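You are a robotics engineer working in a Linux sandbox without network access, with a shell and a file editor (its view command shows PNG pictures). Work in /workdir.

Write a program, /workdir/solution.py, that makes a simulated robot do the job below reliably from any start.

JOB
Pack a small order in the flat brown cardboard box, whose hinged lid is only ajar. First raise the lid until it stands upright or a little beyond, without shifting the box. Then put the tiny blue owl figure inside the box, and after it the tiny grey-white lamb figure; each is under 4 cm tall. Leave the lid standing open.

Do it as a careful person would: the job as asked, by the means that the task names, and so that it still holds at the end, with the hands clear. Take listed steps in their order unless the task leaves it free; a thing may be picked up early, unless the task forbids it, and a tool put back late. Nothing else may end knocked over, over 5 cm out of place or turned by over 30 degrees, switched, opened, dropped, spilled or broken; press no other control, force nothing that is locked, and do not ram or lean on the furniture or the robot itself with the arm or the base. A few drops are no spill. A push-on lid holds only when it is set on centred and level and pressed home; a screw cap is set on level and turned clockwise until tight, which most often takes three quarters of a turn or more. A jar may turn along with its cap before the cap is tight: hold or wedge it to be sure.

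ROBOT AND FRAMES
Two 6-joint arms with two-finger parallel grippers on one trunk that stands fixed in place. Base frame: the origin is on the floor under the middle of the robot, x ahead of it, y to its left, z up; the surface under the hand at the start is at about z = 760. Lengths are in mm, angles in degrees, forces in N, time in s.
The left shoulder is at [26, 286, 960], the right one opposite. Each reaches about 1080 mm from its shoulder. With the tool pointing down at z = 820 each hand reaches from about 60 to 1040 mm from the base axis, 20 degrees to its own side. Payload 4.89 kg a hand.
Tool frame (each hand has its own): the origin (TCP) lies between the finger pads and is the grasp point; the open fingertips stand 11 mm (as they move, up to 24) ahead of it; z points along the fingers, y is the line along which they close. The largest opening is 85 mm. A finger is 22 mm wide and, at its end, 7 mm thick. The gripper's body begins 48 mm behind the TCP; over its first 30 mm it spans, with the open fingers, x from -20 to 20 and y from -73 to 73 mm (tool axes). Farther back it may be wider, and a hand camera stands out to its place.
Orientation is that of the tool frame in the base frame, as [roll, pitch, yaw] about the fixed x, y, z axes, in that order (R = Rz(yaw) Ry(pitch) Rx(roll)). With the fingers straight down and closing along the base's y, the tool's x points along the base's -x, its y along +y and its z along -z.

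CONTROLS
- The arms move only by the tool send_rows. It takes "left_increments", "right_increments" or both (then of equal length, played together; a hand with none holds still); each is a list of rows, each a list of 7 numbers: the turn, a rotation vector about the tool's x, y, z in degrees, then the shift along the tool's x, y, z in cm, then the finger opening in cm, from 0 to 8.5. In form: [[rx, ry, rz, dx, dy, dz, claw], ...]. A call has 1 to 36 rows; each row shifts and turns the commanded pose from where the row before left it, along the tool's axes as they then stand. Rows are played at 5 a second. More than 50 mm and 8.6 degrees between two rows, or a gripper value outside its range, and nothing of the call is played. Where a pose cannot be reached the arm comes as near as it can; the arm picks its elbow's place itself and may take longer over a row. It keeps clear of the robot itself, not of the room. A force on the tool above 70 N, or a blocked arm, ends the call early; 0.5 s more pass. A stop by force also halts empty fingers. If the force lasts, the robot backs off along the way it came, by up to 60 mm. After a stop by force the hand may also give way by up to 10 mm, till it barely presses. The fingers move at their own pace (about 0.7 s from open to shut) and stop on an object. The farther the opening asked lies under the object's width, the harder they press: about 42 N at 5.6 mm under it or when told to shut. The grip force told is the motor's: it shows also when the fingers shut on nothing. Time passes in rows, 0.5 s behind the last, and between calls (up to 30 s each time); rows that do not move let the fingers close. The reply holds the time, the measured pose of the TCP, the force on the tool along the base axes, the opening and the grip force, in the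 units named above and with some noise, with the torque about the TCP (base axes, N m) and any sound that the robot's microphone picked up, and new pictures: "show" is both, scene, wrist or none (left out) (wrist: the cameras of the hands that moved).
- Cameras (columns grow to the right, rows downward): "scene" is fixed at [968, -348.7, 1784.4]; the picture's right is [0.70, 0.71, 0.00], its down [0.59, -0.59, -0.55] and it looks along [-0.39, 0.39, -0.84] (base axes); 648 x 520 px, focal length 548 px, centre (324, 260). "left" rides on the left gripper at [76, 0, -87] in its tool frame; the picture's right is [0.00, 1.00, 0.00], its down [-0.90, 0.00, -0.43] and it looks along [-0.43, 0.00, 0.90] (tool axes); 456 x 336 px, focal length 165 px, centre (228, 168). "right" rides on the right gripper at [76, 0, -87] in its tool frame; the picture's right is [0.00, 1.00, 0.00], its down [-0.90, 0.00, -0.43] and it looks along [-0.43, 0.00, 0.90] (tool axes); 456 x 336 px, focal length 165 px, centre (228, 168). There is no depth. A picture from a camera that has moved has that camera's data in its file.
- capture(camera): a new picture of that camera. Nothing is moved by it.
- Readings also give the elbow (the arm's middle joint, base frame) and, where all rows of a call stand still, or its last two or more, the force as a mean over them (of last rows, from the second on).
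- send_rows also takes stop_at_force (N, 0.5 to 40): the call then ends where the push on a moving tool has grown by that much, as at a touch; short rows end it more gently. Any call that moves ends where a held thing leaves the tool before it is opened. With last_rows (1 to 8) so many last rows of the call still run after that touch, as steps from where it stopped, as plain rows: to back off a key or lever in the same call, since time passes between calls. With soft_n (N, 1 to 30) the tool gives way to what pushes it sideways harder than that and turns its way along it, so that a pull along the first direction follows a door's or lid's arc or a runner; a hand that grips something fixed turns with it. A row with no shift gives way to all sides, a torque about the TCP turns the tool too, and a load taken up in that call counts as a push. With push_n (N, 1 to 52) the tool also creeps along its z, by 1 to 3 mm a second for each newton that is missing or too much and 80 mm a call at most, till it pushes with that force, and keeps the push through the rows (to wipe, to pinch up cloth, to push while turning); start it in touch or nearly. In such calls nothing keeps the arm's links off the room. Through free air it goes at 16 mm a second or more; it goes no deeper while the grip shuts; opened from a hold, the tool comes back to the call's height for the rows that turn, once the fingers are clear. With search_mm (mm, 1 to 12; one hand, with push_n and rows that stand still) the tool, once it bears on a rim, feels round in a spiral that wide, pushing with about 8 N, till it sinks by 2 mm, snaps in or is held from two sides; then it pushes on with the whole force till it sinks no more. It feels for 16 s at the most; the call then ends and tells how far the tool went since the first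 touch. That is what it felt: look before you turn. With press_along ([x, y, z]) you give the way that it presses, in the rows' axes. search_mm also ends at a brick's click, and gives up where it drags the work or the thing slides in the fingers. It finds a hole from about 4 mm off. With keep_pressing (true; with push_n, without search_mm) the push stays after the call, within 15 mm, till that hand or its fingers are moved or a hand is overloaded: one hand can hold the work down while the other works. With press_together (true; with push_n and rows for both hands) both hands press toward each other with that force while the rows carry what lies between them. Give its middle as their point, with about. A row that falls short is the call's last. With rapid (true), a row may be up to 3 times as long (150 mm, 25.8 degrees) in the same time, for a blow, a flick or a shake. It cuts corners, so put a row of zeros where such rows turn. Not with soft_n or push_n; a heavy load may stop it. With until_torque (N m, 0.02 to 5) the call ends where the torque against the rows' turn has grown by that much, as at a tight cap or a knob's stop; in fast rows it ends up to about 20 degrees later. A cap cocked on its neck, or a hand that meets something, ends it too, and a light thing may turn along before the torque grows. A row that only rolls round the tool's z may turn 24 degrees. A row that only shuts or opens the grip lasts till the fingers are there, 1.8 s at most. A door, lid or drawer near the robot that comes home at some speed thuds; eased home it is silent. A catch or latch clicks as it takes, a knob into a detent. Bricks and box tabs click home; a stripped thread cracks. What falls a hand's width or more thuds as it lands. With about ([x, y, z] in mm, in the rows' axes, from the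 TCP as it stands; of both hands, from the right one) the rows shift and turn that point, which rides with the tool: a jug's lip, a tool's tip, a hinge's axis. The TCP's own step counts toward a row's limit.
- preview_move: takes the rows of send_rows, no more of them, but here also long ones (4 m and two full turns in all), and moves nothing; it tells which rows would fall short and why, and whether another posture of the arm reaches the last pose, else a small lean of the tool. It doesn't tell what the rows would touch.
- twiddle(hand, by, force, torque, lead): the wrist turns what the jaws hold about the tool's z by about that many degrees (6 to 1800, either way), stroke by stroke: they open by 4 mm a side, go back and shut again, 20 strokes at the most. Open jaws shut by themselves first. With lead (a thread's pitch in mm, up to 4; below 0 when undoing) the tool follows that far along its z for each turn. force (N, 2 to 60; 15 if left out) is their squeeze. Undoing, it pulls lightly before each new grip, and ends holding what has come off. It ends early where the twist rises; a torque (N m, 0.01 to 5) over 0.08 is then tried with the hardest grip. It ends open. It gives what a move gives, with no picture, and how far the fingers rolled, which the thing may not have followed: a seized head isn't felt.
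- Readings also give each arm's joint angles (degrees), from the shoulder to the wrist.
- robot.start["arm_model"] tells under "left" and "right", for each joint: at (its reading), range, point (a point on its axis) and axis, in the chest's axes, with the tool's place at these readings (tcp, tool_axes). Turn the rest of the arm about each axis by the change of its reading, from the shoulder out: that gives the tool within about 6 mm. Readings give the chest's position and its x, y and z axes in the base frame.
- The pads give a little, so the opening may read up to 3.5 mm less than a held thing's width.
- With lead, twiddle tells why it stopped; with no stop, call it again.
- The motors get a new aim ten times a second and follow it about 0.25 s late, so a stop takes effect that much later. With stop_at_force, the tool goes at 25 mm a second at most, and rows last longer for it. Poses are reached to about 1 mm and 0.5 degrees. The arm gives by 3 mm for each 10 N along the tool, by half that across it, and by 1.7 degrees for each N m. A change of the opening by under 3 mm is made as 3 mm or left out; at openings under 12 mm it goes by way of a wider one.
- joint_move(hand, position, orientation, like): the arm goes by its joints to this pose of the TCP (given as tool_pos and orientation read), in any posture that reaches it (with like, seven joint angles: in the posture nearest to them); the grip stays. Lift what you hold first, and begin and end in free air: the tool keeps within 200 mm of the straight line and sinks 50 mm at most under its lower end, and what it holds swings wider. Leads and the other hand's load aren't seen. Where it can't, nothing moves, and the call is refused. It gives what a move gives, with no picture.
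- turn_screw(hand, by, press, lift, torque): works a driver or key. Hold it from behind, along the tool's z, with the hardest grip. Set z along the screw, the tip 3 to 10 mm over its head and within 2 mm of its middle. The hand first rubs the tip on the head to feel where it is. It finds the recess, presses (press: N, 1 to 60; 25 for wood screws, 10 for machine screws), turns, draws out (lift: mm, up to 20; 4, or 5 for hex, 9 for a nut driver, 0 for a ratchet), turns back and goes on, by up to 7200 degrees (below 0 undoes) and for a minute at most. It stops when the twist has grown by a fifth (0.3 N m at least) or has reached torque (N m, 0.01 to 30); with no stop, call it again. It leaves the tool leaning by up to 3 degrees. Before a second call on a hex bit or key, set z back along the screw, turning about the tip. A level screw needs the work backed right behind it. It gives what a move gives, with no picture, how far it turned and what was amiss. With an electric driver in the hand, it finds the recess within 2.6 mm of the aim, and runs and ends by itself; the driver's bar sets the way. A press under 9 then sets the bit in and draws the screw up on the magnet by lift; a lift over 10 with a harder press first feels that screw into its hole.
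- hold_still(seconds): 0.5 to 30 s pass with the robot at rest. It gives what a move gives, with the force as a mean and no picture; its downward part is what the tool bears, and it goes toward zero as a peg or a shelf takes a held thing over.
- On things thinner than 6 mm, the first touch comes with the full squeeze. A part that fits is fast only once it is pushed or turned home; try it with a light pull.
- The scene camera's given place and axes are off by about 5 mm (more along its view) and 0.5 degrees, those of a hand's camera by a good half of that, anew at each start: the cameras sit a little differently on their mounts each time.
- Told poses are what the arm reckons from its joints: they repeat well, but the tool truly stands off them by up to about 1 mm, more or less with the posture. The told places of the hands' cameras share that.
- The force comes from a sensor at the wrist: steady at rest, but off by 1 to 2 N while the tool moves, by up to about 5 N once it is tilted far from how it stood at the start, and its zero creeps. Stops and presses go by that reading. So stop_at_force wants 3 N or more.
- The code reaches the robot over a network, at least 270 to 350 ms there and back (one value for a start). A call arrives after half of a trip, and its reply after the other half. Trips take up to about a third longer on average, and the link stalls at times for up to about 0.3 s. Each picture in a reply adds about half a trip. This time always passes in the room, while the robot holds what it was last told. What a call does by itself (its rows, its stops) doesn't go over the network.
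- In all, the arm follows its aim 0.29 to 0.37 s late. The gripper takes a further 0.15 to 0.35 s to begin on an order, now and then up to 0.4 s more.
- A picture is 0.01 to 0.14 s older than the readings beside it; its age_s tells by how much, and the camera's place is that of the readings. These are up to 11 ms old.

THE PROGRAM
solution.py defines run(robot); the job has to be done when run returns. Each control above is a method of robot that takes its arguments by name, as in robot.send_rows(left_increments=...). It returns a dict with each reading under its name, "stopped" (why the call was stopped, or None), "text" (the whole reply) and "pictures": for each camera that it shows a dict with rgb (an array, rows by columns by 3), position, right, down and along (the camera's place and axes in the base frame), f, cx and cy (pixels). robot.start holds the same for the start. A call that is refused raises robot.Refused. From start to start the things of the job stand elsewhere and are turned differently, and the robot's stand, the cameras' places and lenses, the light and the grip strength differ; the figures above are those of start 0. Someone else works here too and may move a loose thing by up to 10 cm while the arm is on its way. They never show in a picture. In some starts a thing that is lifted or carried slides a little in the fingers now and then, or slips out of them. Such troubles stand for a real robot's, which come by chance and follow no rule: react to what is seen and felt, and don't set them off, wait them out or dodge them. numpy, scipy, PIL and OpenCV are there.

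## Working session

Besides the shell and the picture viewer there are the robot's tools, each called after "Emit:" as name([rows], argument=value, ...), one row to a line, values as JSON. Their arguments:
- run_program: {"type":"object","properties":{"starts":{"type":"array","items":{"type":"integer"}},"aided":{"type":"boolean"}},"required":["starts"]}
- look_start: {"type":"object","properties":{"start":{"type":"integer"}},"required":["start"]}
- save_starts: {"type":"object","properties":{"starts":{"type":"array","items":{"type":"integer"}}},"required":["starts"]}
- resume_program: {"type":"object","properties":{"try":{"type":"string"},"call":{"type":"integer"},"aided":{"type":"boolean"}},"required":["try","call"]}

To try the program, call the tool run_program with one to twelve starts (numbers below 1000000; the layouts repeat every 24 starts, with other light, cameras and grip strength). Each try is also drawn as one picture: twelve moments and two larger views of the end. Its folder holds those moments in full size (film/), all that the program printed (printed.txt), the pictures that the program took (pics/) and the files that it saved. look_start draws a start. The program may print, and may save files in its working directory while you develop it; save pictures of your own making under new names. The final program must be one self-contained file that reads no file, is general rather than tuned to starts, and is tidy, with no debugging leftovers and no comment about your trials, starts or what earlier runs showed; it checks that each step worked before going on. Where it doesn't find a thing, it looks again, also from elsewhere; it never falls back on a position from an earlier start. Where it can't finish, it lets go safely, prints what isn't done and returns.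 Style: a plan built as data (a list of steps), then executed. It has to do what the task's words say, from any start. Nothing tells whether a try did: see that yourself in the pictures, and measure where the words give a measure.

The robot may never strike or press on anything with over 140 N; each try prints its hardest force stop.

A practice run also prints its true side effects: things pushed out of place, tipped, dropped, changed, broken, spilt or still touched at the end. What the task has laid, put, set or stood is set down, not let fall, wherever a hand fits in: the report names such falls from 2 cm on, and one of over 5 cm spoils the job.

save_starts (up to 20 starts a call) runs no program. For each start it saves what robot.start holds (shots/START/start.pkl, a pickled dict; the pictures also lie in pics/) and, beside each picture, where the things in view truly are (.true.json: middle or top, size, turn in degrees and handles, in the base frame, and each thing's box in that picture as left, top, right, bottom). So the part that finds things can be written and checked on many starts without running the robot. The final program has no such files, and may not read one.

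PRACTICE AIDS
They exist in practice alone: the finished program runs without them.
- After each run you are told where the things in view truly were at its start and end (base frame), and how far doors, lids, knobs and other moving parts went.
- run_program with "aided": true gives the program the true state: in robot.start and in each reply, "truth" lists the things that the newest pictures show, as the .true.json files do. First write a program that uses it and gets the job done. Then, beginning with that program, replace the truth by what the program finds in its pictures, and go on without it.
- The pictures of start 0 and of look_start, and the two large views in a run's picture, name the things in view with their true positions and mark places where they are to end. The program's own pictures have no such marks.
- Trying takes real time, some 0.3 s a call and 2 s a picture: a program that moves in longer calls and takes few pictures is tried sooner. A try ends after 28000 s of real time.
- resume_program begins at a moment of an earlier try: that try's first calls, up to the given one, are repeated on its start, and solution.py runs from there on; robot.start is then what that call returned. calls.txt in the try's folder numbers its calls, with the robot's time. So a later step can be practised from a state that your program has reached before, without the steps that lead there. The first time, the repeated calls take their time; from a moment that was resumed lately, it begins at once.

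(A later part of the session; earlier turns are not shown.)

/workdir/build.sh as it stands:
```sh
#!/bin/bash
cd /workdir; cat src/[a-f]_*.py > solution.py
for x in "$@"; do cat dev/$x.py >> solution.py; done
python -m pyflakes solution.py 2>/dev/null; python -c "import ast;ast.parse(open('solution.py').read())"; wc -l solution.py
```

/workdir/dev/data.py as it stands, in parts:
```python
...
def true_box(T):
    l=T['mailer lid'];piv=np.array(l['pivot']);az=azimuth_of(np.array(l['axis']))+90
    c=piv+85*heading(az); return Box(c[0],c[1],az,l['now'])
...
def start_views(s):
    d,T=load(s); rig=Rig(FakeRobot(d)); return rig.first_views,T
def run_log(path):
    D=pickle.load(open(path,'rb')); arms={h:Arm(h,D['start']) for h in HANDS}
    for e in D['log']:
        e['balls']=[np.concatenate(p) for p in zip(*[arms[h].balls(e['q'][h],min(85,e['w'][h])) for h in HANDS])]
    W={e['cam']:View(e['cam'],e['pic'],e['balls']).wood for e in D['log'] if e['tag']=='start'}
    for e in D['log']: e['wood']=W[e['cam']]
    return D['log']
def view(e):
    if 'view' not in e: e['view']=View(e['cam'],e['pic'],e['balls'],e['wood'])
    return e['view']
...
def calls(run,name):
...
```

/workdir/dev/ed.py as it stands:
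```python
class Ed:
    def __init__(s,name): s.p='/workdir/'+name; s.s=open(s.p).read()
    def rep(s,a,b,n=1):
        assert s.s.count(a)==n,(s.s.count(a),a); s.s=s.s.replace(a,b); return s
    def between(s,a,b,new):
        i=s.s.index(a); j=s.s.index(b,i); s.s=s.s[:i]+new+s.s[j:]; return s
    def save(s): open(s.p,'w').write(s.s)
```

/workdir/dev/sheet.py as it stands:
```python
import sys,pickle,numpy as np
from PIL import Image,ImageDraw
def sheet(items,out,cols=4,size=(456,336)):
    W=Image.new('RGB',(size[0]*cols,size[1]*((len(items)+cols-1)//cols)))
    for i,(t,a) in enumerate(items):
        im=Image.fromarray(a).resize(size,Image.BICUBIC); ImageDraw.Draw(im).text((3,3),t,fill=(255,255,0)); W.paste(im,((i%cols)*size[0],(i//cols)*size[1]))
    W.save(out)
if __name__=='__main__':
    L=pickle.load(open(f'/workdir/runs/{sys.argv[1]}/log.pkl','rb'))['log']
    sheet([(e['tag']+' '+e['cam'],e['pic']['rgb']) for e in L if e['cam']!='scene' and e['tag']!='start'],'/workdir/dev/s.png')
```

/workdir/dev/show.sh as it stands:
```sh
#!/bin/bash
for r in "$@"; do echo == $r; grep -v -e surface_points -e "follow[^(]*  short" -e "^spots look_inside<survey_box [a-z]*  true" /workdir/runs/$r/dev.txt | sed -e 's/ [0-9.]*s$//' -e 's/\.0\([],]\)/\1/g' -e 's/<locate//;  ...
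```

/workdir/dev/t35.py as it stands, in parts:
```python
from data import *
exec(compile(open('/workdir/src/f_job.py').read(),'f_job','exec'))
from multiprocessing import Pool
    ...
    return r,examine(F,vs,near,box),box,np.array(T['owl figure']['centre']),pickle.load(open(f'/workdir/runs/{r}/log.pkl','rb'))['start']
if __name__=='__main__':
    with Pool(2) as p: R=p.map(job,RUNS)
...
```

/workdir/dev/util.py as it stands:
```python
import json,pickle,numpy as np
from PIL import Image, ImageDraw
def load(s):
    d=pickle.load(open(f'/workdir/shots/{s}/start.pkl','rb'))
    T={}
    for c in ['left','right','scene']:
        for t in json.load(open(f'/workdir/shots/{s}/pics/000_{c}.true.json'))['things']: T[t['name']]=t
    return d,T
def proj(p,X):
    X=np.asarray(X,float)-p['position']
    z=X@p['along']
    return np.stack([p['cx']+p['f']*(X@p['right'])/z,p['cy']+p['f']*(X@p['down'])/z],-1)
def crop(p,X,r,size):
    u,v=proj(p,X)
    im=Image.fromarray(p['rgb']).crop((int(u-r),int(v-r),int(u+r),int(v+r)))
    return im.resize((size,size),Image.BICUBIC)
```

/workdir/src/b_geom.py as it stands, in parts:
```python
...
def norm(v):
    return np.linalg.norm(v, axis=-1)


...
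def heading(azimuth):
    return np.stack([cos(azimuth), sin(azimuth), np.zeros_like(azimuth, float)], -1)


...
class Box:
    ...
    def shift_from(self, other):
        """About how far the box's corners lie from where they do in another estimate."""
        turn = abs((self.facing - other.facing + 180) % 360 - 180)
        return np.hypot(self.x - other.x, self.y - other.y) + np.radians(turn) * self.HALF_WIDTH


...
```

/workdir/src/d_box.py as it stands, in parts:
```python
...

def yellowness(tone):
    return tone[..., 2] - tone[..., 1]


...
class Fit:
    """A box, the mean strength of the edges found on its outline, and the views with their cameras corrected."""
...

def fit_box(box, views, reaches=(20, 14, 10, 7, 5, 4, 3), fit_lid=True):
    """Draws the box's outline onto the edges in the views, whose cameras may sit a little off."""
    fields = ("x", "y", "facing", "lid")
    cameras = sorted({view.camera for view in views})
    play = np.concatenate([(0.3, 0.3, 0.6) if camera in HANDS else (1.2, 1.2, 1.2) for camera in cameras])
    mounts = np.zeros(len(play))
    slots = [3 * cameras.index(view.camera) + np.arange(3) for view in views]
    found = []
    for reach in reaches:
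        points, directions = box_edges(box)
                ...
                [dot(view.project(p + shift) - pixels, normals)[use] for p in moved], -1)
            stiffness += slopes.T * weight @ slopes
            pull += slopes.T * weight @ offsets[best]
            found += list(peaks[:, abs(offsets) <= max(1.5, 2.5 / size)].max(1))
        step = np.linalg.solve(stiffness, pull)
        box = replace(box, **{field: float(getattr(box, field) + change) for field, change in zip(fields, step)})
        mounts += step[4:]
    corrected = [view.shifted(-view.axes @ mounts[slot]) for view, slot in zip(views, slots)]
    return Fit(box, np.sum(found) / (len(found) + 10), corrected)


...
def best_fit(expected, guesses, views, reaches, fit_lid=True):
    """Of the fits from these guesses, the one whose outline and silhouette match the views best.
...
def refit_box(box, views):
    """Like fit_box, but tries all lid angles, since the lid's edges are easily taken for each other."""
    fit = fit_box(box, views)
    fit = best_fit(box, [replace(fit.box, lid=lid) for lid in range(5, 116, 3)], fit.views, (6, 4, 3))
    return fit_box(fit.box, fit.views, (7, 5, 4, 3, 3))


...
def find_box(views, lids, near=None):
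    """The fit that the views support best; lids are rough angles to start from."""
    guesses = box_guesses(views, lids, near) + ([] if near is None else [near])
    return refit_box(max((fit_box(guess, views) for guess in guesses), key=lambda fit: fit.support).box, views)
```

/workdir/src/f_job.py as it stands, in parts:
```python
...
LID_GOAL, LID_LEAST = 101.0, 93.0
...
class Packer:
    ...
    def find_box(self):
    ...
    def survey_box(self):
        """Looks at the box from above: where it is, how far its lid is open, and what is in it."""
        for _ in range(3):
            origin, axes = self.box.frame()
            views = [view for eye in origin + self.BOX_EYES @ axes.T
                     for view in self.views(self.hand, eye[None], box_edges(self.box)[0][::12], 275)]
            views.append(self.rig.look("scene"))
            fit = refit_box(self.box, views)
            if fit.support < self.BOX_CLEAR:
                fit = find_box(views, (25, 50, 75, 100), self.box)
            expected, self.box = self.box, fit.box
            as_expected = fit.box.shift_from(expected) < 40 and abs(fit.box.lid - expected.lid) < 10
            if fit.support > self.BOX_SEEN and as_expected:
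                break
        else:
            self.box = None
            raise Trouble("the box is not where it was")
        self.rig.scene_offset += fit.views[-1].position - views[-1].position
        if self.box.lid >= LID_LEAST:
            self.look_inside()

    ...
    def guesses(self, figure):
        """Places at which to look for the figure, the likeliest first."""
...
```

Emit:
run_program(starts=[52,56,61], aided=true)

```text
start 52: the program ran to its end; ended at 419 s after 191 calls; force stops 0; side effects: none; picture: runs/012_start52/film.png
truly, at the start (base frame, mm): mailer lid middle [368.0, 62.0, 857.0], turned to 23.6 degrees (shut 0.0, open 115.0); owl figure middle [869.0, 32.0, 777.0], turned -148.0 degrees; lamb figure middle [679.0, -68.0, 779.0], turned 28.0 degrees; flamingo pencil pouch flap middle [640.0, 172.0, 773.0], turned to -0.0 degrees (shut 0.0, open 40.0); flamingo pencil pouch zip slider middle [696.0, 269.0, 785.0], slid to 0.0 (shut 0.0, open 209.0); toy brick box middle [659.0, 348.0, 775.0], turned -170.0 degrees; square highlighter middle [681.0, 300.0, 767.0], turned 87.0 degrees; square highlighter middle [691.0, 288.0, 767.0], turned 88.0 degrees; wrapped leopard purse middle [702.0, 238.0, 772.0], turned -90.0 degrees; mailer box middle [368.0, 64.0, 790.0], turned 3.0 degrees
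truly, at the end (base frame, mm): mailer lid middle [363.0, 166.0, 914.0], turned to 101.5 degrees (shut 0.0, open 115.0); owl figure middle [402.0, 45.0, 780.0], turned 171.0 degrees; mailer box top [368.0, 64.0, 762.0], turned 3.0 degrees; lamb figure middle [339.0, 44.0, 782.0], turned 108.0 degrees; flamingo pencil pouch flap middle [640.0, 172.0, 773.0], turned to -0.0 degrees (shut 0.0, open 40.0); flamingo pencil pouch zip slider middle [696.0, 269.0, 785.0], slid to 0.0 (shut 0.0, open 209.0); toy brick box middle [659.0, 348.0, 775.0], turned -170.0 degrees; square highlighter middle [681.0, 300.0, 767.0], turned 87.0 degrees; square highlighter middle [691.0, 288.0, 767.0], turned 88.0 degrees; wrapped leopard purse middle [702.0, 238.0, 772.0], turned -90.0 degrees; mailer box middle [368.0, 64.0, 790.0], turned 3.0 degrees
truly, parts that move: mailer lid turns from 0 (shut) to 115 (open) degrees: 23.6 at the start, 23.6 to 101.5 on the way, 101.5 at the end; flamingo pencil pouch flap turns from 0 (shut) to 40 (open) degrees: -0 at the start, -0 to -0 on the way, -0 at the end; flamingo pencil pouch zip slider slides from 0 (shut) to 209 (open) mm: 0 at the start, 0 to 0 on the way, 0 at the end; postal scale tare button slides from 0 (shut) to 2 (open) mm: -0 at the start, -0 to -0 on the way, -0 at the end; mesh zip pouch flap turns from 0 (shut) to 40 (open) degrees: -0 at the start, -0 to -0 on the way, -0 at the end; mesh zip pouch zip slider slides from 0 (shut) to 181 (open) mm: 0 at the start, 0 to 0 on the way, 0 at the end; small spray bottle trigger turns from 0 (shut) to 20 (open) degrees: -0 at the start, -0 to -0 on the way, -0 at the end
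Trouble while trying to raise the lid: the box seems to have been moved
Trouble while trying to put the owl in the box: the box seems to have been moved
Trouble while trying to put the lamb in the box: the lamb is no longer where it was seen
The order is packed.

start 56: the program ran to its end; ended at 436 s after 192 calls; force stops 0; side effects: none; picture: runs/012_start56/film.png
truly, at the start (base frame, mm): mailer lid middle [457.0, 91.0, 857.0], turned to 23.6 degrees (shut 0.0, open 115.0); owl figure middle [919.0, 82.0, 777.0], turned -148.0 degrees; lamb figure middle [998.0, 0.0, 779.0], turned 17.0 degrees; mailer box middle [456.0, 90.0, 790.0], turned 130.0 degrees; flamingo pencil pouch flap middle [690.0, 222.0, 773.0], turned to -0.0 degrees (shut 0.0, open 40.0)
truly, at the end (base frame, mm): mailer lid middle [377.0, 24.0, 914.0], turned to 102.0 degrees (shut 0.0, open 115.0); owl figure middle [448.0, 120.0, 780.0], turned 42.0 degrees; mailer box top [456.0, 90.0, 762.0], turned 130.0 degrees; lamb figure middle [484.0, 32.0, 782.0], turned -113.0 degrees; mailer box middle [456.0, 90.0, 790.0], turned 130.0 degrees; flamingo pencil pouch flap middle [690.0, 222.0, 773.0], turned to -0.0 degrees (shut 0.0, open 40.0)
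truly, parts that move: mailer lid turns from 0 (shut) to 115 (open) degrees: 23.6 at the start, 23.6 to 102 on the way, 102 at the end; flamingo pencil pouch flap turns from 0 (shut) to 40 (open) degrees: -0 at the start, -0 to -0 on the way, -0 at the end; postal scale tare button slides from 0 (shut) to 2 (open) mm: -0 at the start, -0 to -0 on the way, -0 at the end; mesh zip pouch flap turns from 0 (shut) to 40 (open) degrees: -0 at the start, -0 to -0 on the way, -0 at the end; flamingo pencil pouch zip slider slides from 0 (shut) to 209 (open) mm: 0 at the start, 0 to 0 on the way, 0 at the end; mesh zip pouch zip slider slides from 0 (shut) to 181 (open) mm: 0 at the start, 0 to 0 on the way, 0 at the end; small spray bottle trigger turns from 0 (shut) to 20 (open) degrees: -0 at the start, -0 to -0 on the way, -0 at the end; start key slides from 0 (shut) to 2 (open) mm: -0 at the start, -0 to -0 on the way, -0 at the end
Trouble while trying to raise the lid: the box seems to have been moved
Trouble while trying to put the owl in the box: the box seems to have been moved
Trouble while trying to put the lamb in the box: the lamb is no longer where it was seen
The order is packed.

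start 61: the program ran to its end; ended at 393 s after 190 calls; force stops 0; side effects: none; picture: runs/012_start61/film.png
truly, at the start (base frame, mm): mailer lid middle [429.0, 74.0, 857.0], turned to 23.6 degrees (shut 0.0, open 115.0); owl figure middle [869.0, 32.0, 777.0], turned -148.0 degrees; lamb figure middle [766.0, -147.0, 779.0], turned -10.0 degrees; flamingo pencil pouch flap middle [640.0, 172.0, 773.0], turned to -0.0 degrees (shut 0.0, open 40.0); postal scale middle [610.0, -410.0, 769.0], turned -90.0 degrees; flamingo pencil pouch zip slider middle [696.0, 269.0, 785.0], slid to 0.0 (shut 0.0, open 209.0); mailer box middle [428.0, 72.0, 790.0], turned 159.0 degrees
truly, at the end (base frame, mm): mailer lid middle [392.0, -23.0, 914.0], turned to 101.4 degrees (shut 0.0, open 115.0); owl figure middle [472.0, 96.0, 780.0], turned -116.0 degrees; mailer box top [428.0, 72.0, 762.0], turned 160.0 degrees; lamb figure middle [399.0, 82.0, 782.0], turned 38.0 degrees; flamingo pencil pouch flap middle [640.0, 172.0, 773.0], turned to -0.0 degrees (shut 0.0, open 40.0); postal scale middle [610.0, -410.0, 769.0], turned -90.0 degrees; flamingo pencil pouch zip slider middle [696.0, 269.0, 785.0], slid to 0.0 (shut 0.0, open 209.0); mailer box middle [428.0, 72.0, 790.0], turned 160.0 degrees
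truly, parts that move: mailer lid turns from 0 (shut) to 115 (open) degrees: 23.6 at the start, 23.6 to 101.4 on the way, 101.4 at the end; flamingo pencil pouch flap turns from 0 (shut) to 40 (open) degrees: -0 at the start, -0 to -0 on the way, -0 at the end; flamingo pencil pouch zip slider slides from 0 (shut) to 209 (open) mm: 0 at the start, 0 to 0 on the way, 0 at the end; postal scale tare button slides from 0 (shut) to 2 (open) mm: -0 at the start, -0 to -0 on the way, -0 at the end; mesh zip pouch flap turns from 0 (shut) to 40 (open) degrees: -0 at the start, -0 to -0 on the way, -0 at the end; mesh zip pouch zip slider slides from 0 (shut) to 181 (open) mm: 0 at the start, 0 to 0 on the way, -0 at the end; small spray bottle trigger turns from 0 (shut) to 20 (open) degrees: -0 at the start, -0 to -0 on the way, -0 at the end; start key slides from 0 (shut) to 2 (open) mm: -0 at the start, -0 to -0 on the way, -0 at the end
Trouble while trying to raise the lid: the box seems to have been moved
Trouble while trying to put the owl in the box: the box seems to have been moved
Trouble while trying to put the lamb in the box: the lamb is no longer where it was seen
The order is packed.
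```

```bash
cd /workdir/dev; cat > t37.py <<'E'
import pickle,glob,numpy as np,sys
out=[]
for p in sorted(glob.glob(sys.argv[1])):
    D=pickle.load(open(p,'rb')); Ls=[e['T']['mailer lid'] for e in D['log'] if 'mailer lid' in e['T']]
    a,b=Ls[0],Ls[-1]; az=lambda l:np.degrees(np.arctan2(l['axis'][1],l['axis'][0]))
    out.append(f"{p.split('/')[-2][-2:]}:{np.linalg.norm(np.array(a['pivot'])-b['pivot']):.1f}mm/{az(b)-az(a):.2f}")
print(*out); print(Ls[0])
E
python t37.py '/workdir/runs/01*/log.pkl'; ./show.sh 012_start52 | grep -e FAKE -e box_shift -e refit -e "pick lamb"
```

```text
42:0.0mm/0.00 43:0.0mm/0.00 44:0.0mm/0.00 45:0.0mm/0.00 46:0.0mm/0.00 47:0.0mm/0.00 49:0.0mm/-0.26 50:0.0mm/0.00 51:0.0mm/0.00 53:0.0mm/0.00 55:0.0mm/0.00 57:0.0mm/0.00 52:0.0mm/0.00 56:0.0mm/0.00 61:0.0mm/0.00
{'name': 'mailer lid', 'centre': [429.0, 74.0, 857.0], 'handles': [[457.0, 150.0, 895.0]], 'moves': 'turns', 'axis': [0.94, -0.35, 0.0], 'pivot': [398.0, -8.0, 821.0], 'now': 23.6, 'shut_open': [0.0, 115.0]}
refit_box find_box<find_box [370.5, 63.8, 272.8, 22.9] sup 0.70 err [2.2, -0.3, -0.1, -0.7]
refit_box survey_box [365.8, 63, 272.9, 22.9] sup 0.66 err [-2.4, -1.2, 0.1, -0.7]
FAKE box moved [-1, 50, 0]
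box_shift confirm_box<raise_lid 48.8 true 49.1
refit_box survey_box [363.4, 122.2, 273, 18.1] sup 0.19 err [-4.9, 58.1, 0.2, -5.5]
refit_box find_box [365.1, 66, 272.7, 22.6] sup 0.62 err [-3.1, 1.9, -0.1, -1]
refit_box survey_box [368.7, 66.9, 272.8, 23] sup 0.64 err [0.5, 2.8, -0.1, -0.6]
box_shift confirm_box<raise_lid 4.2 true 3.0
refit_box survey_box [369.7, 64.3, 273, 102] sup 0.64 err [1.4, 0.2, 0.1, 0.5]
FAKE box moved [-69, 12, 0]
box_shift confirm_box<carry 58.2 true 68.9
refit_box survey_box [306.3, 62.3, 271.1, 101.3] sup 0.34 err [-61.9, -1.8, -1.7, -0.2]
refit_box find_box [368, 65.7, 272.7, 102.1] sup 0.66 err [-0.3, 1.6, -0.1, 0.6]
refit_box survey_box [368.1, 65.3, 272.8, 102] sup 0.66 err [-0.1, 1.2, -0, 0.5]
box_shift confirm_box<carry 0.7 true 1.3
box_shift confirm_box<carry 3.5 true 1.3
refit_box survey_box [367.8, 65.4, 272.9, 102] sup 0.67 err [-0.5, 1.3, 0, 0.5]
FAKE lamb moved
fit_figure pick lamb [661.1, -145.7, 781.4] axis [0, 0, 1] 0.54 true [679, -68, 779] tilt 0
refit_box survey_box [367.9, 65.2, 272.9, 101.7] sup 0.66 err [-0.3, 1.1, 0, 0.2]
fit_figure pick lamb [677, -68, 784.2] axis [0, 0, 1] 0.87 true [679, -68, 779] tilt 0
box_shift confirm_box<carry 3.3 true 1.2
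box_shift confirm_box<carry 2.5 true 1.2
refit_box survey_box [368, 64.3, 272.9, 102] sup 0.66 err [-0.2, 0.2, 0.1, 0.5]
```

```bash
cd /workdir; python - <<'E'
import sys; sys.path.insert(0,'dev')
from ed import Ed
e=Ed('src/f_job.py')
e.rep("            if fit.support < self.BOX_CLEAR:\n","            if self.doubted or fit.support < self.BOX_CLEAR:\n")
e.save()
E
cd dev; cat > t38.py <<'E'
from data import *
from multiprocessing import Pool
RUNS=[os.path.basename(os.path.dirname(p)) for p in sorted(glob.glob('/workdir/runs/01[01]*/log.pkl'))]
def job(r):
    out=[]; rng=np.random.default_rng(int(r[-2:]))
    for who,(b,vs),T in calls(r,'refit_box')[1:4]:
        t=true_box(T); d=rng.uniform(25,100); o=heading(rng.uniform(0,360))*d; g=replace(b,x=b.x+o[0],y=b.y+o[1],facing=b.facing+rng.uniform(-15,15))
        f=refit_box(g,vs); t0=time.time(); h=find_box(vs,(25,50,75,100),g)
        out.append(f'[{d:.0f}: {f.box.shift_from(t):.0f}/{f.support:.2f} -> {h.box.shift_from(t):.0f}/{h.box.lid-t.lid:.0f}/{h.support:.2f}]')
    return r,out,round(time.time()-t0)
if __name__=='__main__':
    with Pool(2) as p:
        for r,o,t in p.map(job,RUNS): print(r,*o,t)
E
OMP_NUM_THREADS=1 python t38.py
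```

```text
010_start42 [83: 121/0.07 -> 3/-1/0.65] [77: 62/0.26 -> 5/-0/0.61] [82: 92/0.21 -> 3/-0/0.59] 5
010_start43 [74: 107/0.14 -> 5/-1/0.68] [88: 109/0.11 -> 4/-1/0.71] [81: 83/0.24 -> 2/1/0.73] 4
010_start44 [34: 38/0.28 -> 6/-0/0.61] [98: 104/0.17 -> 4/-1/0.55] [37: 5/0.49 -> 2/0/0.64] 5
010_start45 [68: 57/0.30 -> 3/-2/0.60] [86: 102/0.21 -> 5/0/0.59] [85: 84/0.15 -> 5/0/0.60] 5
010_start46 [93: 92/0.16 -> 3/-1/0.66] [72: 70/0.22 -> 5/1/0.67] [72: 73/0.40 -> 2/1/0.63] 5
010_start47 [81: 60/0.13 -> 3/-1/0.64] [33: 28/0.36 -> 349/-84/0.55] [40: 33/0.40 -> 4/1/0.74] 4
011_start49 [52: 48/0.30 -> 6/-3/0.60] [72: 72/0.19 -> 6/-0/0.66] [83: 86/0.13 -> 8/0/0.59] 5
011_start50 [84: 70/0.11 -> 4/-1/0.64] [98: 95/0.32 -> 5/-1/0.66] [30: 21/0.44 -> 7/0/0.65] 5
011_start51 [96: 112/0.04 -> 1/-1/0.59] [42: 50/0.22 -> 2/-1/0.64] [85: 87/0.17 -> 7/-1/0.66] 4
011_start53 [26: 2/0.62 -> 2/-1/0.62] [95: 115/0.25 -> 5/0/0.62] [86: 110/0.12 -> 7/0/0.58] 5
011_start55 [87: 81/0.11 -> 3/-1/0.63] [42: 2/0.65 -> 1/1/0.65] [78: 95/0.26 -> 5/2/0.69] 4
011_start57 [76: 102/0.13 -> 4/-1/0.67] [51: 51/0.32 -> 2/1/0.74] [57: 26/0.40 -> 8/0/0.72] 4
```

```bash
cd /workdir; python - <<'E'
import sys; sys.path.insert(0,'dev')
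from ed import Ed
e=Ed('src/d_box.py')
e.rep('''    return refit_box(max((fit_box(guess, views) for guess in guesses), key=lambda fit: fit.support).box, views)
''','''    return refit_box(best_fit(near or guesses[0], guesses, views, COARSE_TO_FINE).box, views)
''')
e.rep("def fit_box(box, views, reaches=(20, 14, 10, 7, 5, 4, 3), fit_lid=True):\n    \"\"\"Draws the box's outline onto the edges in the views, whose cameras may sit a little off.\"\"\"","def fit_box(box, views, reaches=COARSE_TO_FINE, fit_lid=True):\n    \"\"\"Draws the box's outline onto the edges within each reach in turn. The cameras may sit a little off.\"\"\"")
e.rep('''def yellowness(tone):''','''COARSE_TO_FINE = (20, 14, 10, 7, 5, 4, 3)


def yellowness(tone):''')
e.save()
E
cd dev; sed -i 's/01\[01\]\*/01[0-2]*/; s/\[1:4\]/[1:5]/; s/\[{d:.0f}: {f.box.shift_from(t):.0f}\/{f.support:.2f} -> /[/; s/f=refit_box(g,vs); //' t38.py; OMP_NUM_THREADS=1 python t38.py; cat > t39.py <<'E'
from data import *
from multiprocessing import Pool
def job(s):
    if isinstance(s,int): V,T=start_views(s); vs=list(V.values())
    else:
        L=run_log(s); vs=[view(e) for e in L if e['tag']=='start']; T=L[0]['T']; s=s.split('/')[-2][-2:]
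    t=true_box(T); f=find_box(vs,(25,)); return f'{s}:{f.box.shift_from(t):.0f}/{f.box.lid-t.lid:.0f}/{f.support:.2f}'
if __name__=='__main__':
    with Pool(2) as p: print(*p.map(job,list(range(24))+sorted(glob.glob('/workdir/runs/00[59]_*/log.pkl')+glob.glob('/workdir/runs/01*/log.pkl'))))
E
OMP_NUM_THREADS=1 python t39.py
```

```text
010_start42 [3/-1/0.65] [5/-0/0.61] [3/-0/0.59] [3/-0/0.59] 5
010_start43 [5/-1/0.68] [4/-1/0.71] [2/1/0.73] [2/1/0.74] 4
010_start44 [6/-0/0.61] [4/-1/0.55] [2/0/0.64] [3/-0/0.57] 5
010_start45 [3/-2/0.60] [5/0/0.59] [5/0/0.60] [7/0/0.60] 5
010_start46 [3/-1/0.66] [5/1/0.67] [2/1/0.63] [2/-1/0.68] 6
010_start47 [3/-1/0.64] [2/1/0.73] [4/1/0.74] [3/1/0.74] 4
011_start49 [6/-3/0.60] [6/-0/0.66] [8/0/0.59] [5/-0/0.67] 5
011_start50 [4/-1/0.64] [5/-1/0.66] [7/0/0.65] [6/1/0.64] 5
011_start51 [1/-1/0.59] [2/-1/0.64] [7/-1/0.66] [3/-1/0.64] 4
011_start53 [2/-1/0.62] [5/0/0.62] [7/0/0.58] [6/-0/0.53] 5
011_start55 [3/-1/0.63] [1/1/0.65] [5/2/0.69] [2/1/0.63] 4
011_start57 [357/16/0.49] [2/1/0.74] [8/0/0.72] [2/2/0.74] 4
012_start52 [3/-1/0.66] [5/-1/0.62] [5/-1/0.62] [3/-1/0.64] 5
012_start56 [5/-1/0.69] [1/-1/0.68] [1/-1/0.68] [6/-1/0.70] 5
012_start61 [2/-1/0.67] [5/-1/0.67] [5/-1/0.67] [3/-1/0.68] 5
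0:2/-3/0.68 1:3/-1/0.67 2:3/-1/0.65 3:9/-1/0.53 4:1/-1/0.68 5:3/1/0.67 6:2/-1/0.67 7:346/-4/0.55 8:6/-1/0.67 9:348/-4/0.49 10:3/-1/0.66 11:5/-1/0.68 12:4/-1/0.62 13:5/-0/0.64 14:1/-1/0.66 15:1/-2/0.64 16:2/-1/0.70 17:5/-0/0.71 18:5/-0/0.65 19:351/-6/0.51 20:3/-1/0.64 21:4/-1/0.66 22:4/-1/0.61 23:1/-1/0.67 24:7/-1/0.61 26:3/-1/0.65 27:6/-2/0.58 28:3/-1/0.68 29:1/-1/0.61 30:1/-1/0.70 31:349/-6/0.55 32:6/-0/0.68 34:0/-1/0.61 35:8/-1/0.50 36:3/-1/0.66 39:6/-1/0.60 40:3/-1/0.67 41:3/-0/0.61 42:1/-1/0.67 43:1/-1/0.68 44:2/-0/0.59 45:4/-2/0.66 46:4/-1/0.65 47:2/-1/0.64 49:5/-1/0.60 50:4/-1/0.67 51:3/-2/0.62 53:3/0/0.64 55:346/-7/0.54 57:347/1/0.45 52:2/-1/0.70 56:5/-0/0.62 61:4/-1/0.66
```

```bash
cd /workdir; python - <<'E'
import sys; sys.path.insert(0,'dev')
from ed import Ed
e=Ed('src/d_box.py')
e.rep('''    return refit_box(best_fit(near or guesses[0], guesses, views, COARSE_TO_FINE).box, views)
''','''    fits = sorted((fit_box(guess, views) for guess in guesses), key=lambda fit: -fit.support)
    return max((refit_box(fit.box, views) for fit in fits[:4]), key=lambda fit: fit.support)
''')
e.rep("reaches=COARSE_TO_FINE","reaches=(20, 14, 10, 7, 5, 4, 3)")
e.rep('''COARSE_TO_FINE = (20, 14, 10, 7, 5, 4, 3)


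''','')
e.save()
E
cd dev; OMP_NUM_THREADS=1 timeout 570 python t38.py
```

```text
010_start42 [3/-1/0.65] [4/-0/0.62] [3/-0/0.59] [3/-0/0.59] 11
010_start43 [5/-1/0.68] [4/-1/0.71] [3/1/0.73] [2/1/0.74] 10
010_start44 [6/-0/0.61] [4/-1/0.55] [2/0/0.64] [2/-0/0.57] 11
010_start45 [3/-2/0.60] [4/0/0.59] [4/0/0.61] [2/-1/0.60] 11
010_start46 [3/-1/0.66] [2/-1/0.68] [2/1/0.63] [2/-1/0.69] 11
010_start47 [3/-1/0.64] [2/1/0.73] [3/1/0.76] [3/1/0.75] 10
011_start49 [6/-3/0.60] [6/-0/0.66] [8/0/0.59] [5/-1/0.67] 10
011_start50 [4/-1/0.64] [4/-0/0.70] [4/1/0.66] [6/1/0.65] 11
011_start51 [0/-1/0.59] [2/-1/0.64] [7/-1/0.68] [3/-1/0.68] 10
011_start53 [2/-1/0.62] [5/0/0.63] [6/0/0.59] [6/-0/0.54] 10
011_start55 [1/-1/0.63] [1/1/0.65] [1/1/0.73] [2/1/0.64] 10
011_start57 [4/-1/0.67] [2/1/0.74] [8/0/0.72] [2/2/0.74] 9
012_start52 [3/-1/0.66] [3/-1/0.63] [3/-1/0.63] [3/-1/0.64] 11
012_start56 [5/-1/0.69] [1/-1/0.68] [1/-1/0.68] [6/-1/0.70] 10
012_start61 [2/-1/0.67] [5/-1/0.68] [5/-1/0.68] [3/-1/0.68] 11
```

```bash
cd /workdir/dev; OMP_NUM_THREADS=1 timeout 570 python t39.py
```

```text
0:2/-3/0.68 1:3/-1/0.67 2:3/-1/0.66 3:9/-1/0.58 4:1/-1/0.68 5:3/1/0.67 6:2/-1/0.67 7:3/-1/0.66 8:6/-1/0.67 9:2/-0/0.69 10:3/-1/0.66 11:5/-1/0.68 12:4/-1/0.62 13:5/-0/0.64 14:0/-1/0.66 15:1/-2/0.64 16:2/-1/0.70 17:5/-0/0.71 18:5/-0/0.65 19:7/-1/0.69 20:3/-1/0.64 21:4/-1/0.66 22:4/-1/0.61 23:1/-1/0.67 24:7/-1/0.61 26:4/-1/0.65 27:6/-2/0.58 28:3/-1/0.68 29:1/-1/0.61 30:1/-1/0.70 31:4/-1/0.71 32:6/-0/0.68 34:0/-1/0.61 35:7/-1/0.51 36:3/-1/0.66 39:6/-1/0.60 40:3/-1/0.67 41:3/-0/0.61 42:1/-1/0.67 43:1/-1/0.68 44:347/-22/0.60 45:4/-2/0.66 46:4/-1/0.65 47:2/-1/0.64 49:5/-1/0.60 50:4/-1/0.67 51:3/-1/0.62 53:3/0/0.64 55:3/-0/0.64 57:4/-0/0.67 52:2/-1/0.70 56:5/-0/0.62 61:4/-1/0.66
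```

```bash
cd /workdir; python - <<'E'
import sys; sys.path.insert(0,'dev')
from ed import Ed
e=Ed('src/d_box.py')
e.rep('''    return Fit(box, np.sum(found) / (len(found) + 10), corrected)
''','''    # The edges of a lid that is all but shut are the box's own, and prove nothing.
    return Fit(box, np.clip(box.lid / 15, 0, 1) * np.sum(found) / (len(found) + 10), corrected)
''')
e.rep("range(5, 116, 3)","range(11, 116, 3)")
e.save()
e=Ed('src/f_job.py')
e.rep("            if self.doubted or fit.support < self.BOX_CLEAR:\n","            if self.doubted or fit.support < self.BOX_CLEAR or fit.box.lid < LID_LEAST:\n")
e.save()
E
cd dev; OMP_NUM_THREADS=1 timeout 570 python t39.py
```

```text
0:2/-3/0.68 1:3/-1/0.67 2:3/-1/0.66 3:9/-1/0.58 4:1/-1/0.68 5:3/1/0.67 6:2/-1/0.67 7:3/-1/0.66 8:6/-1/0.67 9:2/-0/0.69 10:3/-1/0.66 11:5/-1/0.68 12:4/-1/0.62 13:5/-0/0.64 14:0/-1/0.66 15:1/-2/0.64 16:2/-1/0.70 17:5/-0/0.71 18:5/-0/0.65 19:7/-1/0.69 20:3/-1/0.64 21:4/-1/0.66 22:4/-1/0.61 23:1/-1/0.67 24:7/-1/0.61 26:4/-1/0.65 27:6/-2/0.58 28:3/-1/0.68 29:1/-1/0.61 30:1/-1/0.70 31:4/-1/0.71 32:6/-0/0.68 34:0/-1/0.61 35:7/-1/0.51 36:3/-1/0.66 39:6/-1/0.60 40:3/-1/0.67 41:3/-0/0.61 42:1/-1/0.67 43:1/-1/0.68 44:2/-0/0.59 45:4/-2/0.66 46:4/-1/0.65 47:2/-1/0.64 49:5/-1/0.60 50:4/-1/0.67 51:3/-1/0.62 53:3/0/0.64 55:3/-0/0.64 57:4/-0/0.67 52:2/-1/0.70 56:5/-0/0.62 61:4/-1/0.66
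```

```bash
cd /workdir/dev; cat > t40.py <<'E'
from data import *
from multiprocessing import Pool
RUNS=[os.path.basename(os.path.dirname(p)) for p in sorted(glob.glob('/workdir/runs/00[79]*/log.pkl')+glob.glob('/workdir/runs/01*/log.pkl'))]
def job(r):
    who,(b,vs),T=[c for c in calls(r,'refit_box') if c[0]=='survey_box'][0]; t=true_box(T)
    g=replace(b,facing=b.facing+180); f=refit_box(g,vs); h=find_box(vs,(25,50,75,100),g); k=find_box(vs,(25,50,75,100),b)
    return f'{r[-2:]}:[flip {f.support:.2f} -> {h.box.shift_from(t):.0f}/{h.box.lid-t.lid:.0f}/{h.support:.2f}; {k.box.shift_from(t):.0f}/{k.box.lid-t.lid:.0f}]'
if __name__=='__main__':
    with Pool(2) as p: print(*p.map(job,RUNS))
E
OMP_NUM_THREADS=1 timeout 570 python t40.py
```

```text
14:[flip 0.35 -> 5/-1/0.55; 5/-1] t3:[flip 0.41 -> 3/-1/0.56; 3/-1] 31:[flip 0.52 -> 3/-1/0.66; 3/-1] 34:[flip 0.34 -> 2/-0/0.54; 2/-0] 35:[flip 0.41 -> 3/-1/0.54; 3/-1] 36:[flip 0.46 -> 2/-1/0.62; 2/-1] 39:[flip 0.44 -> 7/-1/0.61; 7/-1] 40:[flip 0.42 -> 2/-1/0.63; 2/-1] 41:[flip 0.55 -> 3/-2/0.68; 3/-1] 42:[flip 0.48 -> 3/-1/0.65; 3/-1] 43:[flip 0.49 -> 5/-1/0.68; 5/-1] 44:[flip 0.46 -> 6/-0/0.61; 6/-0] 45:[flip 0.48 -> 3/-2/0.60; 3/-2] 46:[flip 0.50 -> 3/-1/0.66; 3/-1] 47:[flip 0.45 -> 3/-1/0.64; 3/-1] 49:[flip 0.45 -> 6/-3/0.60; 6/-3] 50:[flip 0.44 -> 4/-1/0.64; 4/-1] 51:[flip 0.38 -> 0/-1/0.59; 1/-1] 53:[flip 0.43 -> 2/-1/0.62; 2/-1] 55:[flip 0.43 -> 1/-1/0.63; 1/-1] 57:[flip 0.51 -> 4/-1/0.67; 4/-1] 52:[flip 0.49 -> 3/-1/0.66; 3/-1] 56:[flip 0.50 -> 5/-1/0.69; 5/-1] 61:[flip 0.48 -> 2/-1/0.67; 2/-1]
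```

```bash
cd /workdir; ./build.sh logger dropper
```

```text
1431 solution.py
```

Emit:
run_program(starts=[58,59,60,62], aided=true)

```text
start 58: the program ran to its end; ended at 1984 s after 1034 calls; force stops 0; side effects: owl figure was dropped, not set down; owl figure was let fall 8 cm into its place; picture: runs/013_start58/film.png
truly, at the start (base frame, mm): mailer lid middle [368.0, 103.0, 857.0], turned to 23.6 degrees (shut 0.0, open 115.0); owl figure middle [869.0, 82.0, 777.0], turned -148.0 degrees; lamb figure middle [908.0, -49.0, 779.0], turned 64.0 degrees; flamingo pencil pouch flap middle [640.0, 222.0, 773.0], turned to -0.0 degrees (shut 0.0, open 40.0)
truly, at the end (base frame, mm): mailer lid middle [415.0, 196.0, 914.0], turned to 101.6 degrees (shut 0.0, open 115.0); owl figure middle [395.0, 101.0, 772.0], turned -13.0 degrees; mailer box top [369.0, 105.0, 762.0], turned -27.0 degrees; lamb figure middle [336.0, 103.0, 772.0], turned -146.0 degrees; flamingo pencil pouch flap middle [637.0, 215.0, 773.0], turned to -0.0 degrees (shut 0.0, open 40.0)
truly, parts that move: mailer lid turns from 0 (shut) to 115 (open) degrees: 23.6 at the start, 23.6 to 101.6 on the way, 101.6 at the end; flamingo pencil pouch flap turns from 0 (shut) to 40 (open) degrees: -0 at the start, -0 to -0 on the way, -0 at the end; postal scale tare button slides from 0 (shut) to 2 (open) mm: -0 at the start, -0 to -0 on the way, -0 at the end; mesh zip pouch flap turns from 0 (shut) to 40 (open) degrees: -0 at the start, -0 to -0 on the way, -0 at the end; small spray bottle trigger turns from 0 (shut) to 20 (open) degrees: -0 at the start, -0 to -0 on the way, -0 at the end; mesh zip pouch zip slider slides from 0 (shut) to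 181 (open) mm: 0 at the start, 0 to 0 on the way, 0 at the end; flamingo pencil pouch zip slider slides from 0 (shut) to 209 (open) mm: 0 at the start, 0 to 0 on the way, 0 at the end; start key slides from 0 (shut) to 2 (open) mm: -0 at the start, -0 to -0 on the way, -0 at the end
Trouble while trying to put the owl in the box: dev drop
The owl has slipped out of the fingers.
Trouble while trying to put the owl in the box: the fingers missed the owl
Trouble while trying to put the owl in the box: the left arm was stopped: stopped in row 23 (left hand): the held thing left the tool; the commanded pose is now the measured one
The owl has slipped out of the fingers.
Trouble while trying to put the lamb in the box: dev drop
The lamb has slipped out of the fingers.
Trouble while trying to put the lamb in the box: the lamb is not in sight
Trouble while trying to put the lamb in the box: the lamb is not in sight
Trouble while trying to put the lamb in the box: the lamb is not in sight
The order is packed.

start 59: the program ran to its end; ended at 790 s after 359 calls; force stops 0; side effects: none; picture: runs/013_start59/film.png
truly, at the start (base frame, mm): mailer lid middle [433.0, -133.0, 857.0], turned to 23.6 degrees (shut 0.0, open 115.0); owl figure middle [869.0, -18.0, 777.0], turned -148.0 degrees; lamb figure middle [996.0, -30.0, 779.0], turned -49.0 degrees; flamingo pencil pouch flap middle [640.0, 122.0, 773.0], turned to -0.0 degrees (shut 0.0, open 40.0); flamingo pencil pouch zip slider middle [696.0, 219.0, 785.0], slid to 0.0 (shut 0.0, open 209.0); postal scale middle [610.0, -460.0, 769.0], turned -90.0 degrees; postal scale tare button middle [524.0, -515.0, 779.0], slid to -0.0 (shut 0.0, open 2.0); wrapped leopard purse middle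 [702.0, 188.0, 772.0], turned -90.0 degrees; square highlighter middle [691.0, 238.0, 767.0], turned 88.0 degrees; gem painting kit middle [717.0, 60.0, 770.0], turned -90.0 degrees; square highlighter middle [681.0, 250.0, 767.0], turned 87.0 degrees; toy brick box middle [659.0, 298.0, 775.0], turned -170.0 degrees; mailer box middle [434.0, -131.0, 790.0], turned -16.0 degrees; highlighter cap middle [726.0, 248.0, 769.0], turned 87.0 degrees; highlighter cap middle [739.0, 235.0, 769.0], turned 88.0 degrees; beaded pen middle [781.0, 120.0, 773.0], turned -108.0 degrees
truly, at the end (base frame, mm): mailer lid middle [463.0, -34.0, 914.0], turned to 101.2 degrees (shut 0.0, open 115.0); owl figure middle [402.0, -134.0, 772.0], turned -60.0 degrees; mailer box top [434.0, -131.0, 762.0], turned -16.0 degrees; lamb figure middle [464.0, -156.0, 772.0], turned 127.0 degrees; flamingo pencil pouch flap middle [640.0, 122.0, 773.0], turned to -0.0 degrees (shut 0.0, open 40.0); flamingo pencil pouch zip slider middle [696.0, 219.0, 784.0], slid to 0.0 (shut 0.0, open 209.0); postal scale middle [610.0, -460.0, 769.0], turned -90.0 degrees; postal scale tare button middle [524.0, -515.0, 779.0], slid to -0.0 (shut 0.0, open 2.0); wrapped leopard purse middle [702.0, 188.0, 772.0], turned -90.0 degrees; square highlighter middle [691.0, 238.0, 767.0], turned 88.0 degrees; gem painting kit middle [717.0, 61.0, 770.0], turned -90.0 degrees; square highlighter middle [681.0, 250.0, 767.0], turned 87.0 degrees; toy brick box middle [659.0, 298.0, 775.0], turned -170.0 degrees; mailer box middle [434.0, -131.0, 790.0], turned -16.0 degrees; highlighter cap middle [726.0, 248.0, 769.0], turned 87.0 degrees; highlighter cap middle [739.0, 235.0, 769.0], turned 88.0 degrees
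truly, parts that move: mailer lid turns from 0 (shut) to 115 (open) degrees: 23.6 at the start, 23.6 to 101.2 on the way, 101.2 at the end; flamingo pencil pouch flap turns from 0 (shut) to 40 (open) degrees: -0 at the start, -0 to -0 on the way, -0 at the end; flamingo pencil pouch zip slider slides from 0 (shut) to 209 (open) mm: 0 at the start, 0 to 0 on the way, 0 at the end; postal scale tare button slides from 0 (shut) to 2 (open) mm: -0 at the start, -0 to -0 on the way, -0 at the end; mesh zip pouch flap turns from 0 (shut) to 40 (open) degrees: -0 at the start, -0 to -0 on the way, -0 at the end; mesh zip pouch zip slider slides from 0 (shut) to 181 (open) mm: 0 at the start, 0 to 0 on the way, 0 at the end; small spray bottle trigger turns from 0 (shut) to 20 (open) degrees: -0 at the start, -0 to -0 on the way, -0 at the end; start key slides from 0 (shut) to 2 (open) mm: -0 at the start, -0 to -0 on the way, -0 at the end
Trouble while trying to put the owl in the box: dev drop
The owl has slipped out of the fingers.
Trouble while trying to put the owl in the box: the owl is not in sight
Trouble while trying to put the lamb in the box: dev drop
The lamb has slipped out of the fingers.
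The order is packed.

start 60: the program ran to its end; ended at 401 s after 186 calls; force stops 0; side effects: lamb figure was dropped, not set down; lamb figure was let fall 7 cm into its place; picture: runs/013_start60/film.png
truly, at the start (base frame, mm): mailer lid middle [393.0, -5.0, 857.0], turned to 23.6 degrees (shut 0.0, open 115.0); owl figure middle [869.0, 32.0, 777.0], turned -148.0 degrees; lamb figure middle [866.0, -52.0, 779.0], turned -12.0 degrees; mailer box middle [392.0, -4.0, 790.0], turned 41.0 degrees; postal scale middle [610.0, -410.0, 769.0], turned -90.0 degrees; flamingo pencil pouch flap middle [640.0, 172.0, 773.0], turned to -0.0 degrees (shut 0.0, open 40.0)
truly, at the end (base frame, mm): mailer lid middle [326.0, 72.0, 914.0], turned to 100.8 degrees (shut 0.0, open 115.0); owl figure middle [379.0, -34.0, 771.0], turned 73.0 degrees; mailer box top [392.0, -4.0, 762.0], turned 41.0 degrees; lamb figure middle [369.0, -104.0, 773.0], turned 30.0 degrees; mailer box middle [392.0, -4.0, 790.0], turned 41.0 degrees; postal scale middle [610.0, -410.0, 769.0], turned -90.0 degrees; flamingo pencil pouch flap middle [640.0, 172.0, 773.0], turned to -0.0 degrees (shut 0.0, open 40.0)
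truly, parts that move: mailer lid turns from 0 (shut) to 115 (open) degrees: 23.6 at the start, 23.6 to 100.8 on the way, 100.8 at the end; flamingo pencil pouch flap turns from 0 (shut) to 40 (open) degrees: -0 at the start, -0 to -0 on the way, -0 at the end; mesh zip pouch flap turns from 0 (shut) to 40 (open) degrees: -0 at the start, -0 to -0 on the way, -0 at the end; postal scale tare button slides from 0 (shut) to 2 (open) mm: -0 at the start, -0 to -0 on the way, -0 at the end; small spray bottle trigger turns from 0 (shut) to 20 (open) degrees: -0 at the start, -0 to -0 on the way, -0 at the end; mesh zip pouch zip slider slides from 0 (shut) to 181 (open) mm: 0 at the start, 0 to 0 on the way, 0 at the end; start key slides from 0 (shut) to 2 (open) mm: -0 at the start, -0 to -0 on the way, -0 at the end; curing lamp tray slides from 0 (shut) to 115 (open) mm: 0 at the start, 0 to 0 on the way, 0 at the end
Trouble while trying to put the owl in the box: dev drop
The owl has slipped out of the fingers.
Trouble while trying to put the owl in the box: the owl is no longer where it was seen
Trouble while trying to put the lamb in the box: dev drop
The lamb has slipped out of the fingers.
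The order is packed.

start 62: the program did not end by itself; ended at 1720 s after 933 calls; force stops 0; side effects: owl figure was dropped, not set down; owl figure was let fall 6 cm into its place; picture: runs/013_start62/film.png
truly, at the start (base frame, mm): mailer lid middle [505.0, -139.0, 857.0], turned to 23.6 degrees (shut 0.0, open 115.0); owl figure middle [869.0, 82.0, 777.0], turned -148.0 degrees; lamb figure middle [938.0, -86.0, 779.0], turned 84.0 degrees; flamingo pencil pouch flap middle [640.0, 222.0, 773.0], turned to -0.0 degrees (shut 0.0, open 40.0); gem painting kit middle [717.0, 160.0, 770.0], turned -90.0 degrees; mailer box middle [505.0, -137.0, 790.0], turned -14.0 degrees; flamingo pencil pouch zip slider middle [696.0, 319.0, 785.0], slid to 0.0 (shut 0.0, open 209.0); satin pouch middle [761.0, 180.0, 762.0], turned -90.0 degrees; wrapped leopard purse middle [702.0, 288.0, 772.0], turned -90.0 degrees; beaded pen middle [781.0, 220.0, 773.0], turned -108.0 degrees; mesh zip pouch flap middle [783.0, 22.0, 765.0], turned to -0.0 degrees (shut 0.0, open 40.0); mesh zip pouch middle [784.0, 24.0, 763.0], turned -90.0 degrees; postal scale tare button middle [524.0, -415.0, 779.0], slid to -0.0 (shut 0.0, open 2.0); postal scale middle [610.0, -360.0, 769.0], turned -90.0 degrees
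truly, at the end (base frame, mm): mailer lid middle [529.0, -40.0, 914.0], turned to 100.5 degrees (shut 0.0, open 115.0); owl figure middle [658.0, 182.0, 783.0], turned -172.0 degrees; mailer box top [505.0, -137.0, 762.0], turned -14.0 degrees; lamb figure middle [938.0, -86.0, 779.0], turned 84.0 degrees; flamingo pencil pouch flap middle [640.0, 222.0, 773.0], turned to -0.0 degrees (shut 0.0, open 40.0); gem painting kit middle [717.0, 160.0, 770.0], turned -90.0 degrees; mailer box middle [505.0, -137.0, 790.0], turned -14.0 degrees; flamingo pencil pouch zip slider middle [696.0, 319.0, 785.0], slid to 0.0 (shut 0.0, open 209.0); satin pouch middle [761.0, 180.0, 762.0], turned -90.0 degrees; wrapped leopard purse middle [702.0, 288.0, 772.0], turned -90.0 degrees; beaded pen middle [781.0, 220.0, 773.0], turned -108.0 degrees; mesh zip pouch flap middle [783.0, 22.0, 765.0], turned to -0.0 degrees (shut 0.0, open 40.0); mesh zip pouch middle [784.0, 24.0, 763.0], turned -90.0 degrees; postal scale tare button middle [524.0, -415.0, 779.0], slid to -0.0 (shut 0.0, open 2.0); postal scale middle [610.0, -360.0, 769.0], turned -90.0 degrees
truly, parts that move: mailer lid turns from 0 (shut) to 115 (open) degrees: 23.6 at the start, 23.6 to 100.5 on the way, 100.5 at the end; flamingo pencil pouch flap turns from 0 (shut) to 40 (open) degrees: -0 at the start, -0 to -0 on the way, -0 at the end; flamingo pencil pouch zip slider slides from 0 (shut) to 209 (open) mm: 0 at the start, 0 to 0 on the way, 0 at the end; mesh zip pouch flap turns from 0 (shut) to 40 (open) degrees: -0 at the start, -0 to -0 on the way, -0 at the end; postal scale tare button slides from 0 (shut) to 2 (open) mm: -0 at the start, -0 to -0 on the way, -0 at the end; mesh zip pouch zip slider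 slides from 0 (shut) to 181 (open) mm: 0 at the start, 0 to 0 on the way, 0 at the end; small spray bottle trigger turns from 0 (shut) to 20 (open) degrees: -0 at the start, -0 to -0 on the way, -0 at the end; curing lamp tray slides from 0 (shut) to 115 (open) mm: 0 at the start, 0 to 0 on the way, 0 at the end
Trouble while trying to put the owl in the box: dev drop
The owl has slipped out of the fingers.
Trouble while trying to put the owl in the box: the owl is not in sight
Trouble while trying to put the owl in the box: the owl is not in sight
Trouble while trying to put the owl in the box: the owl is not in sight
Trouble while trying to put the owl in the box: the owl is not in sight
Trouble while trying to put the owl in the box: the owl is not in sight
Not done: put the owl in the box; put the lamb in the box
```

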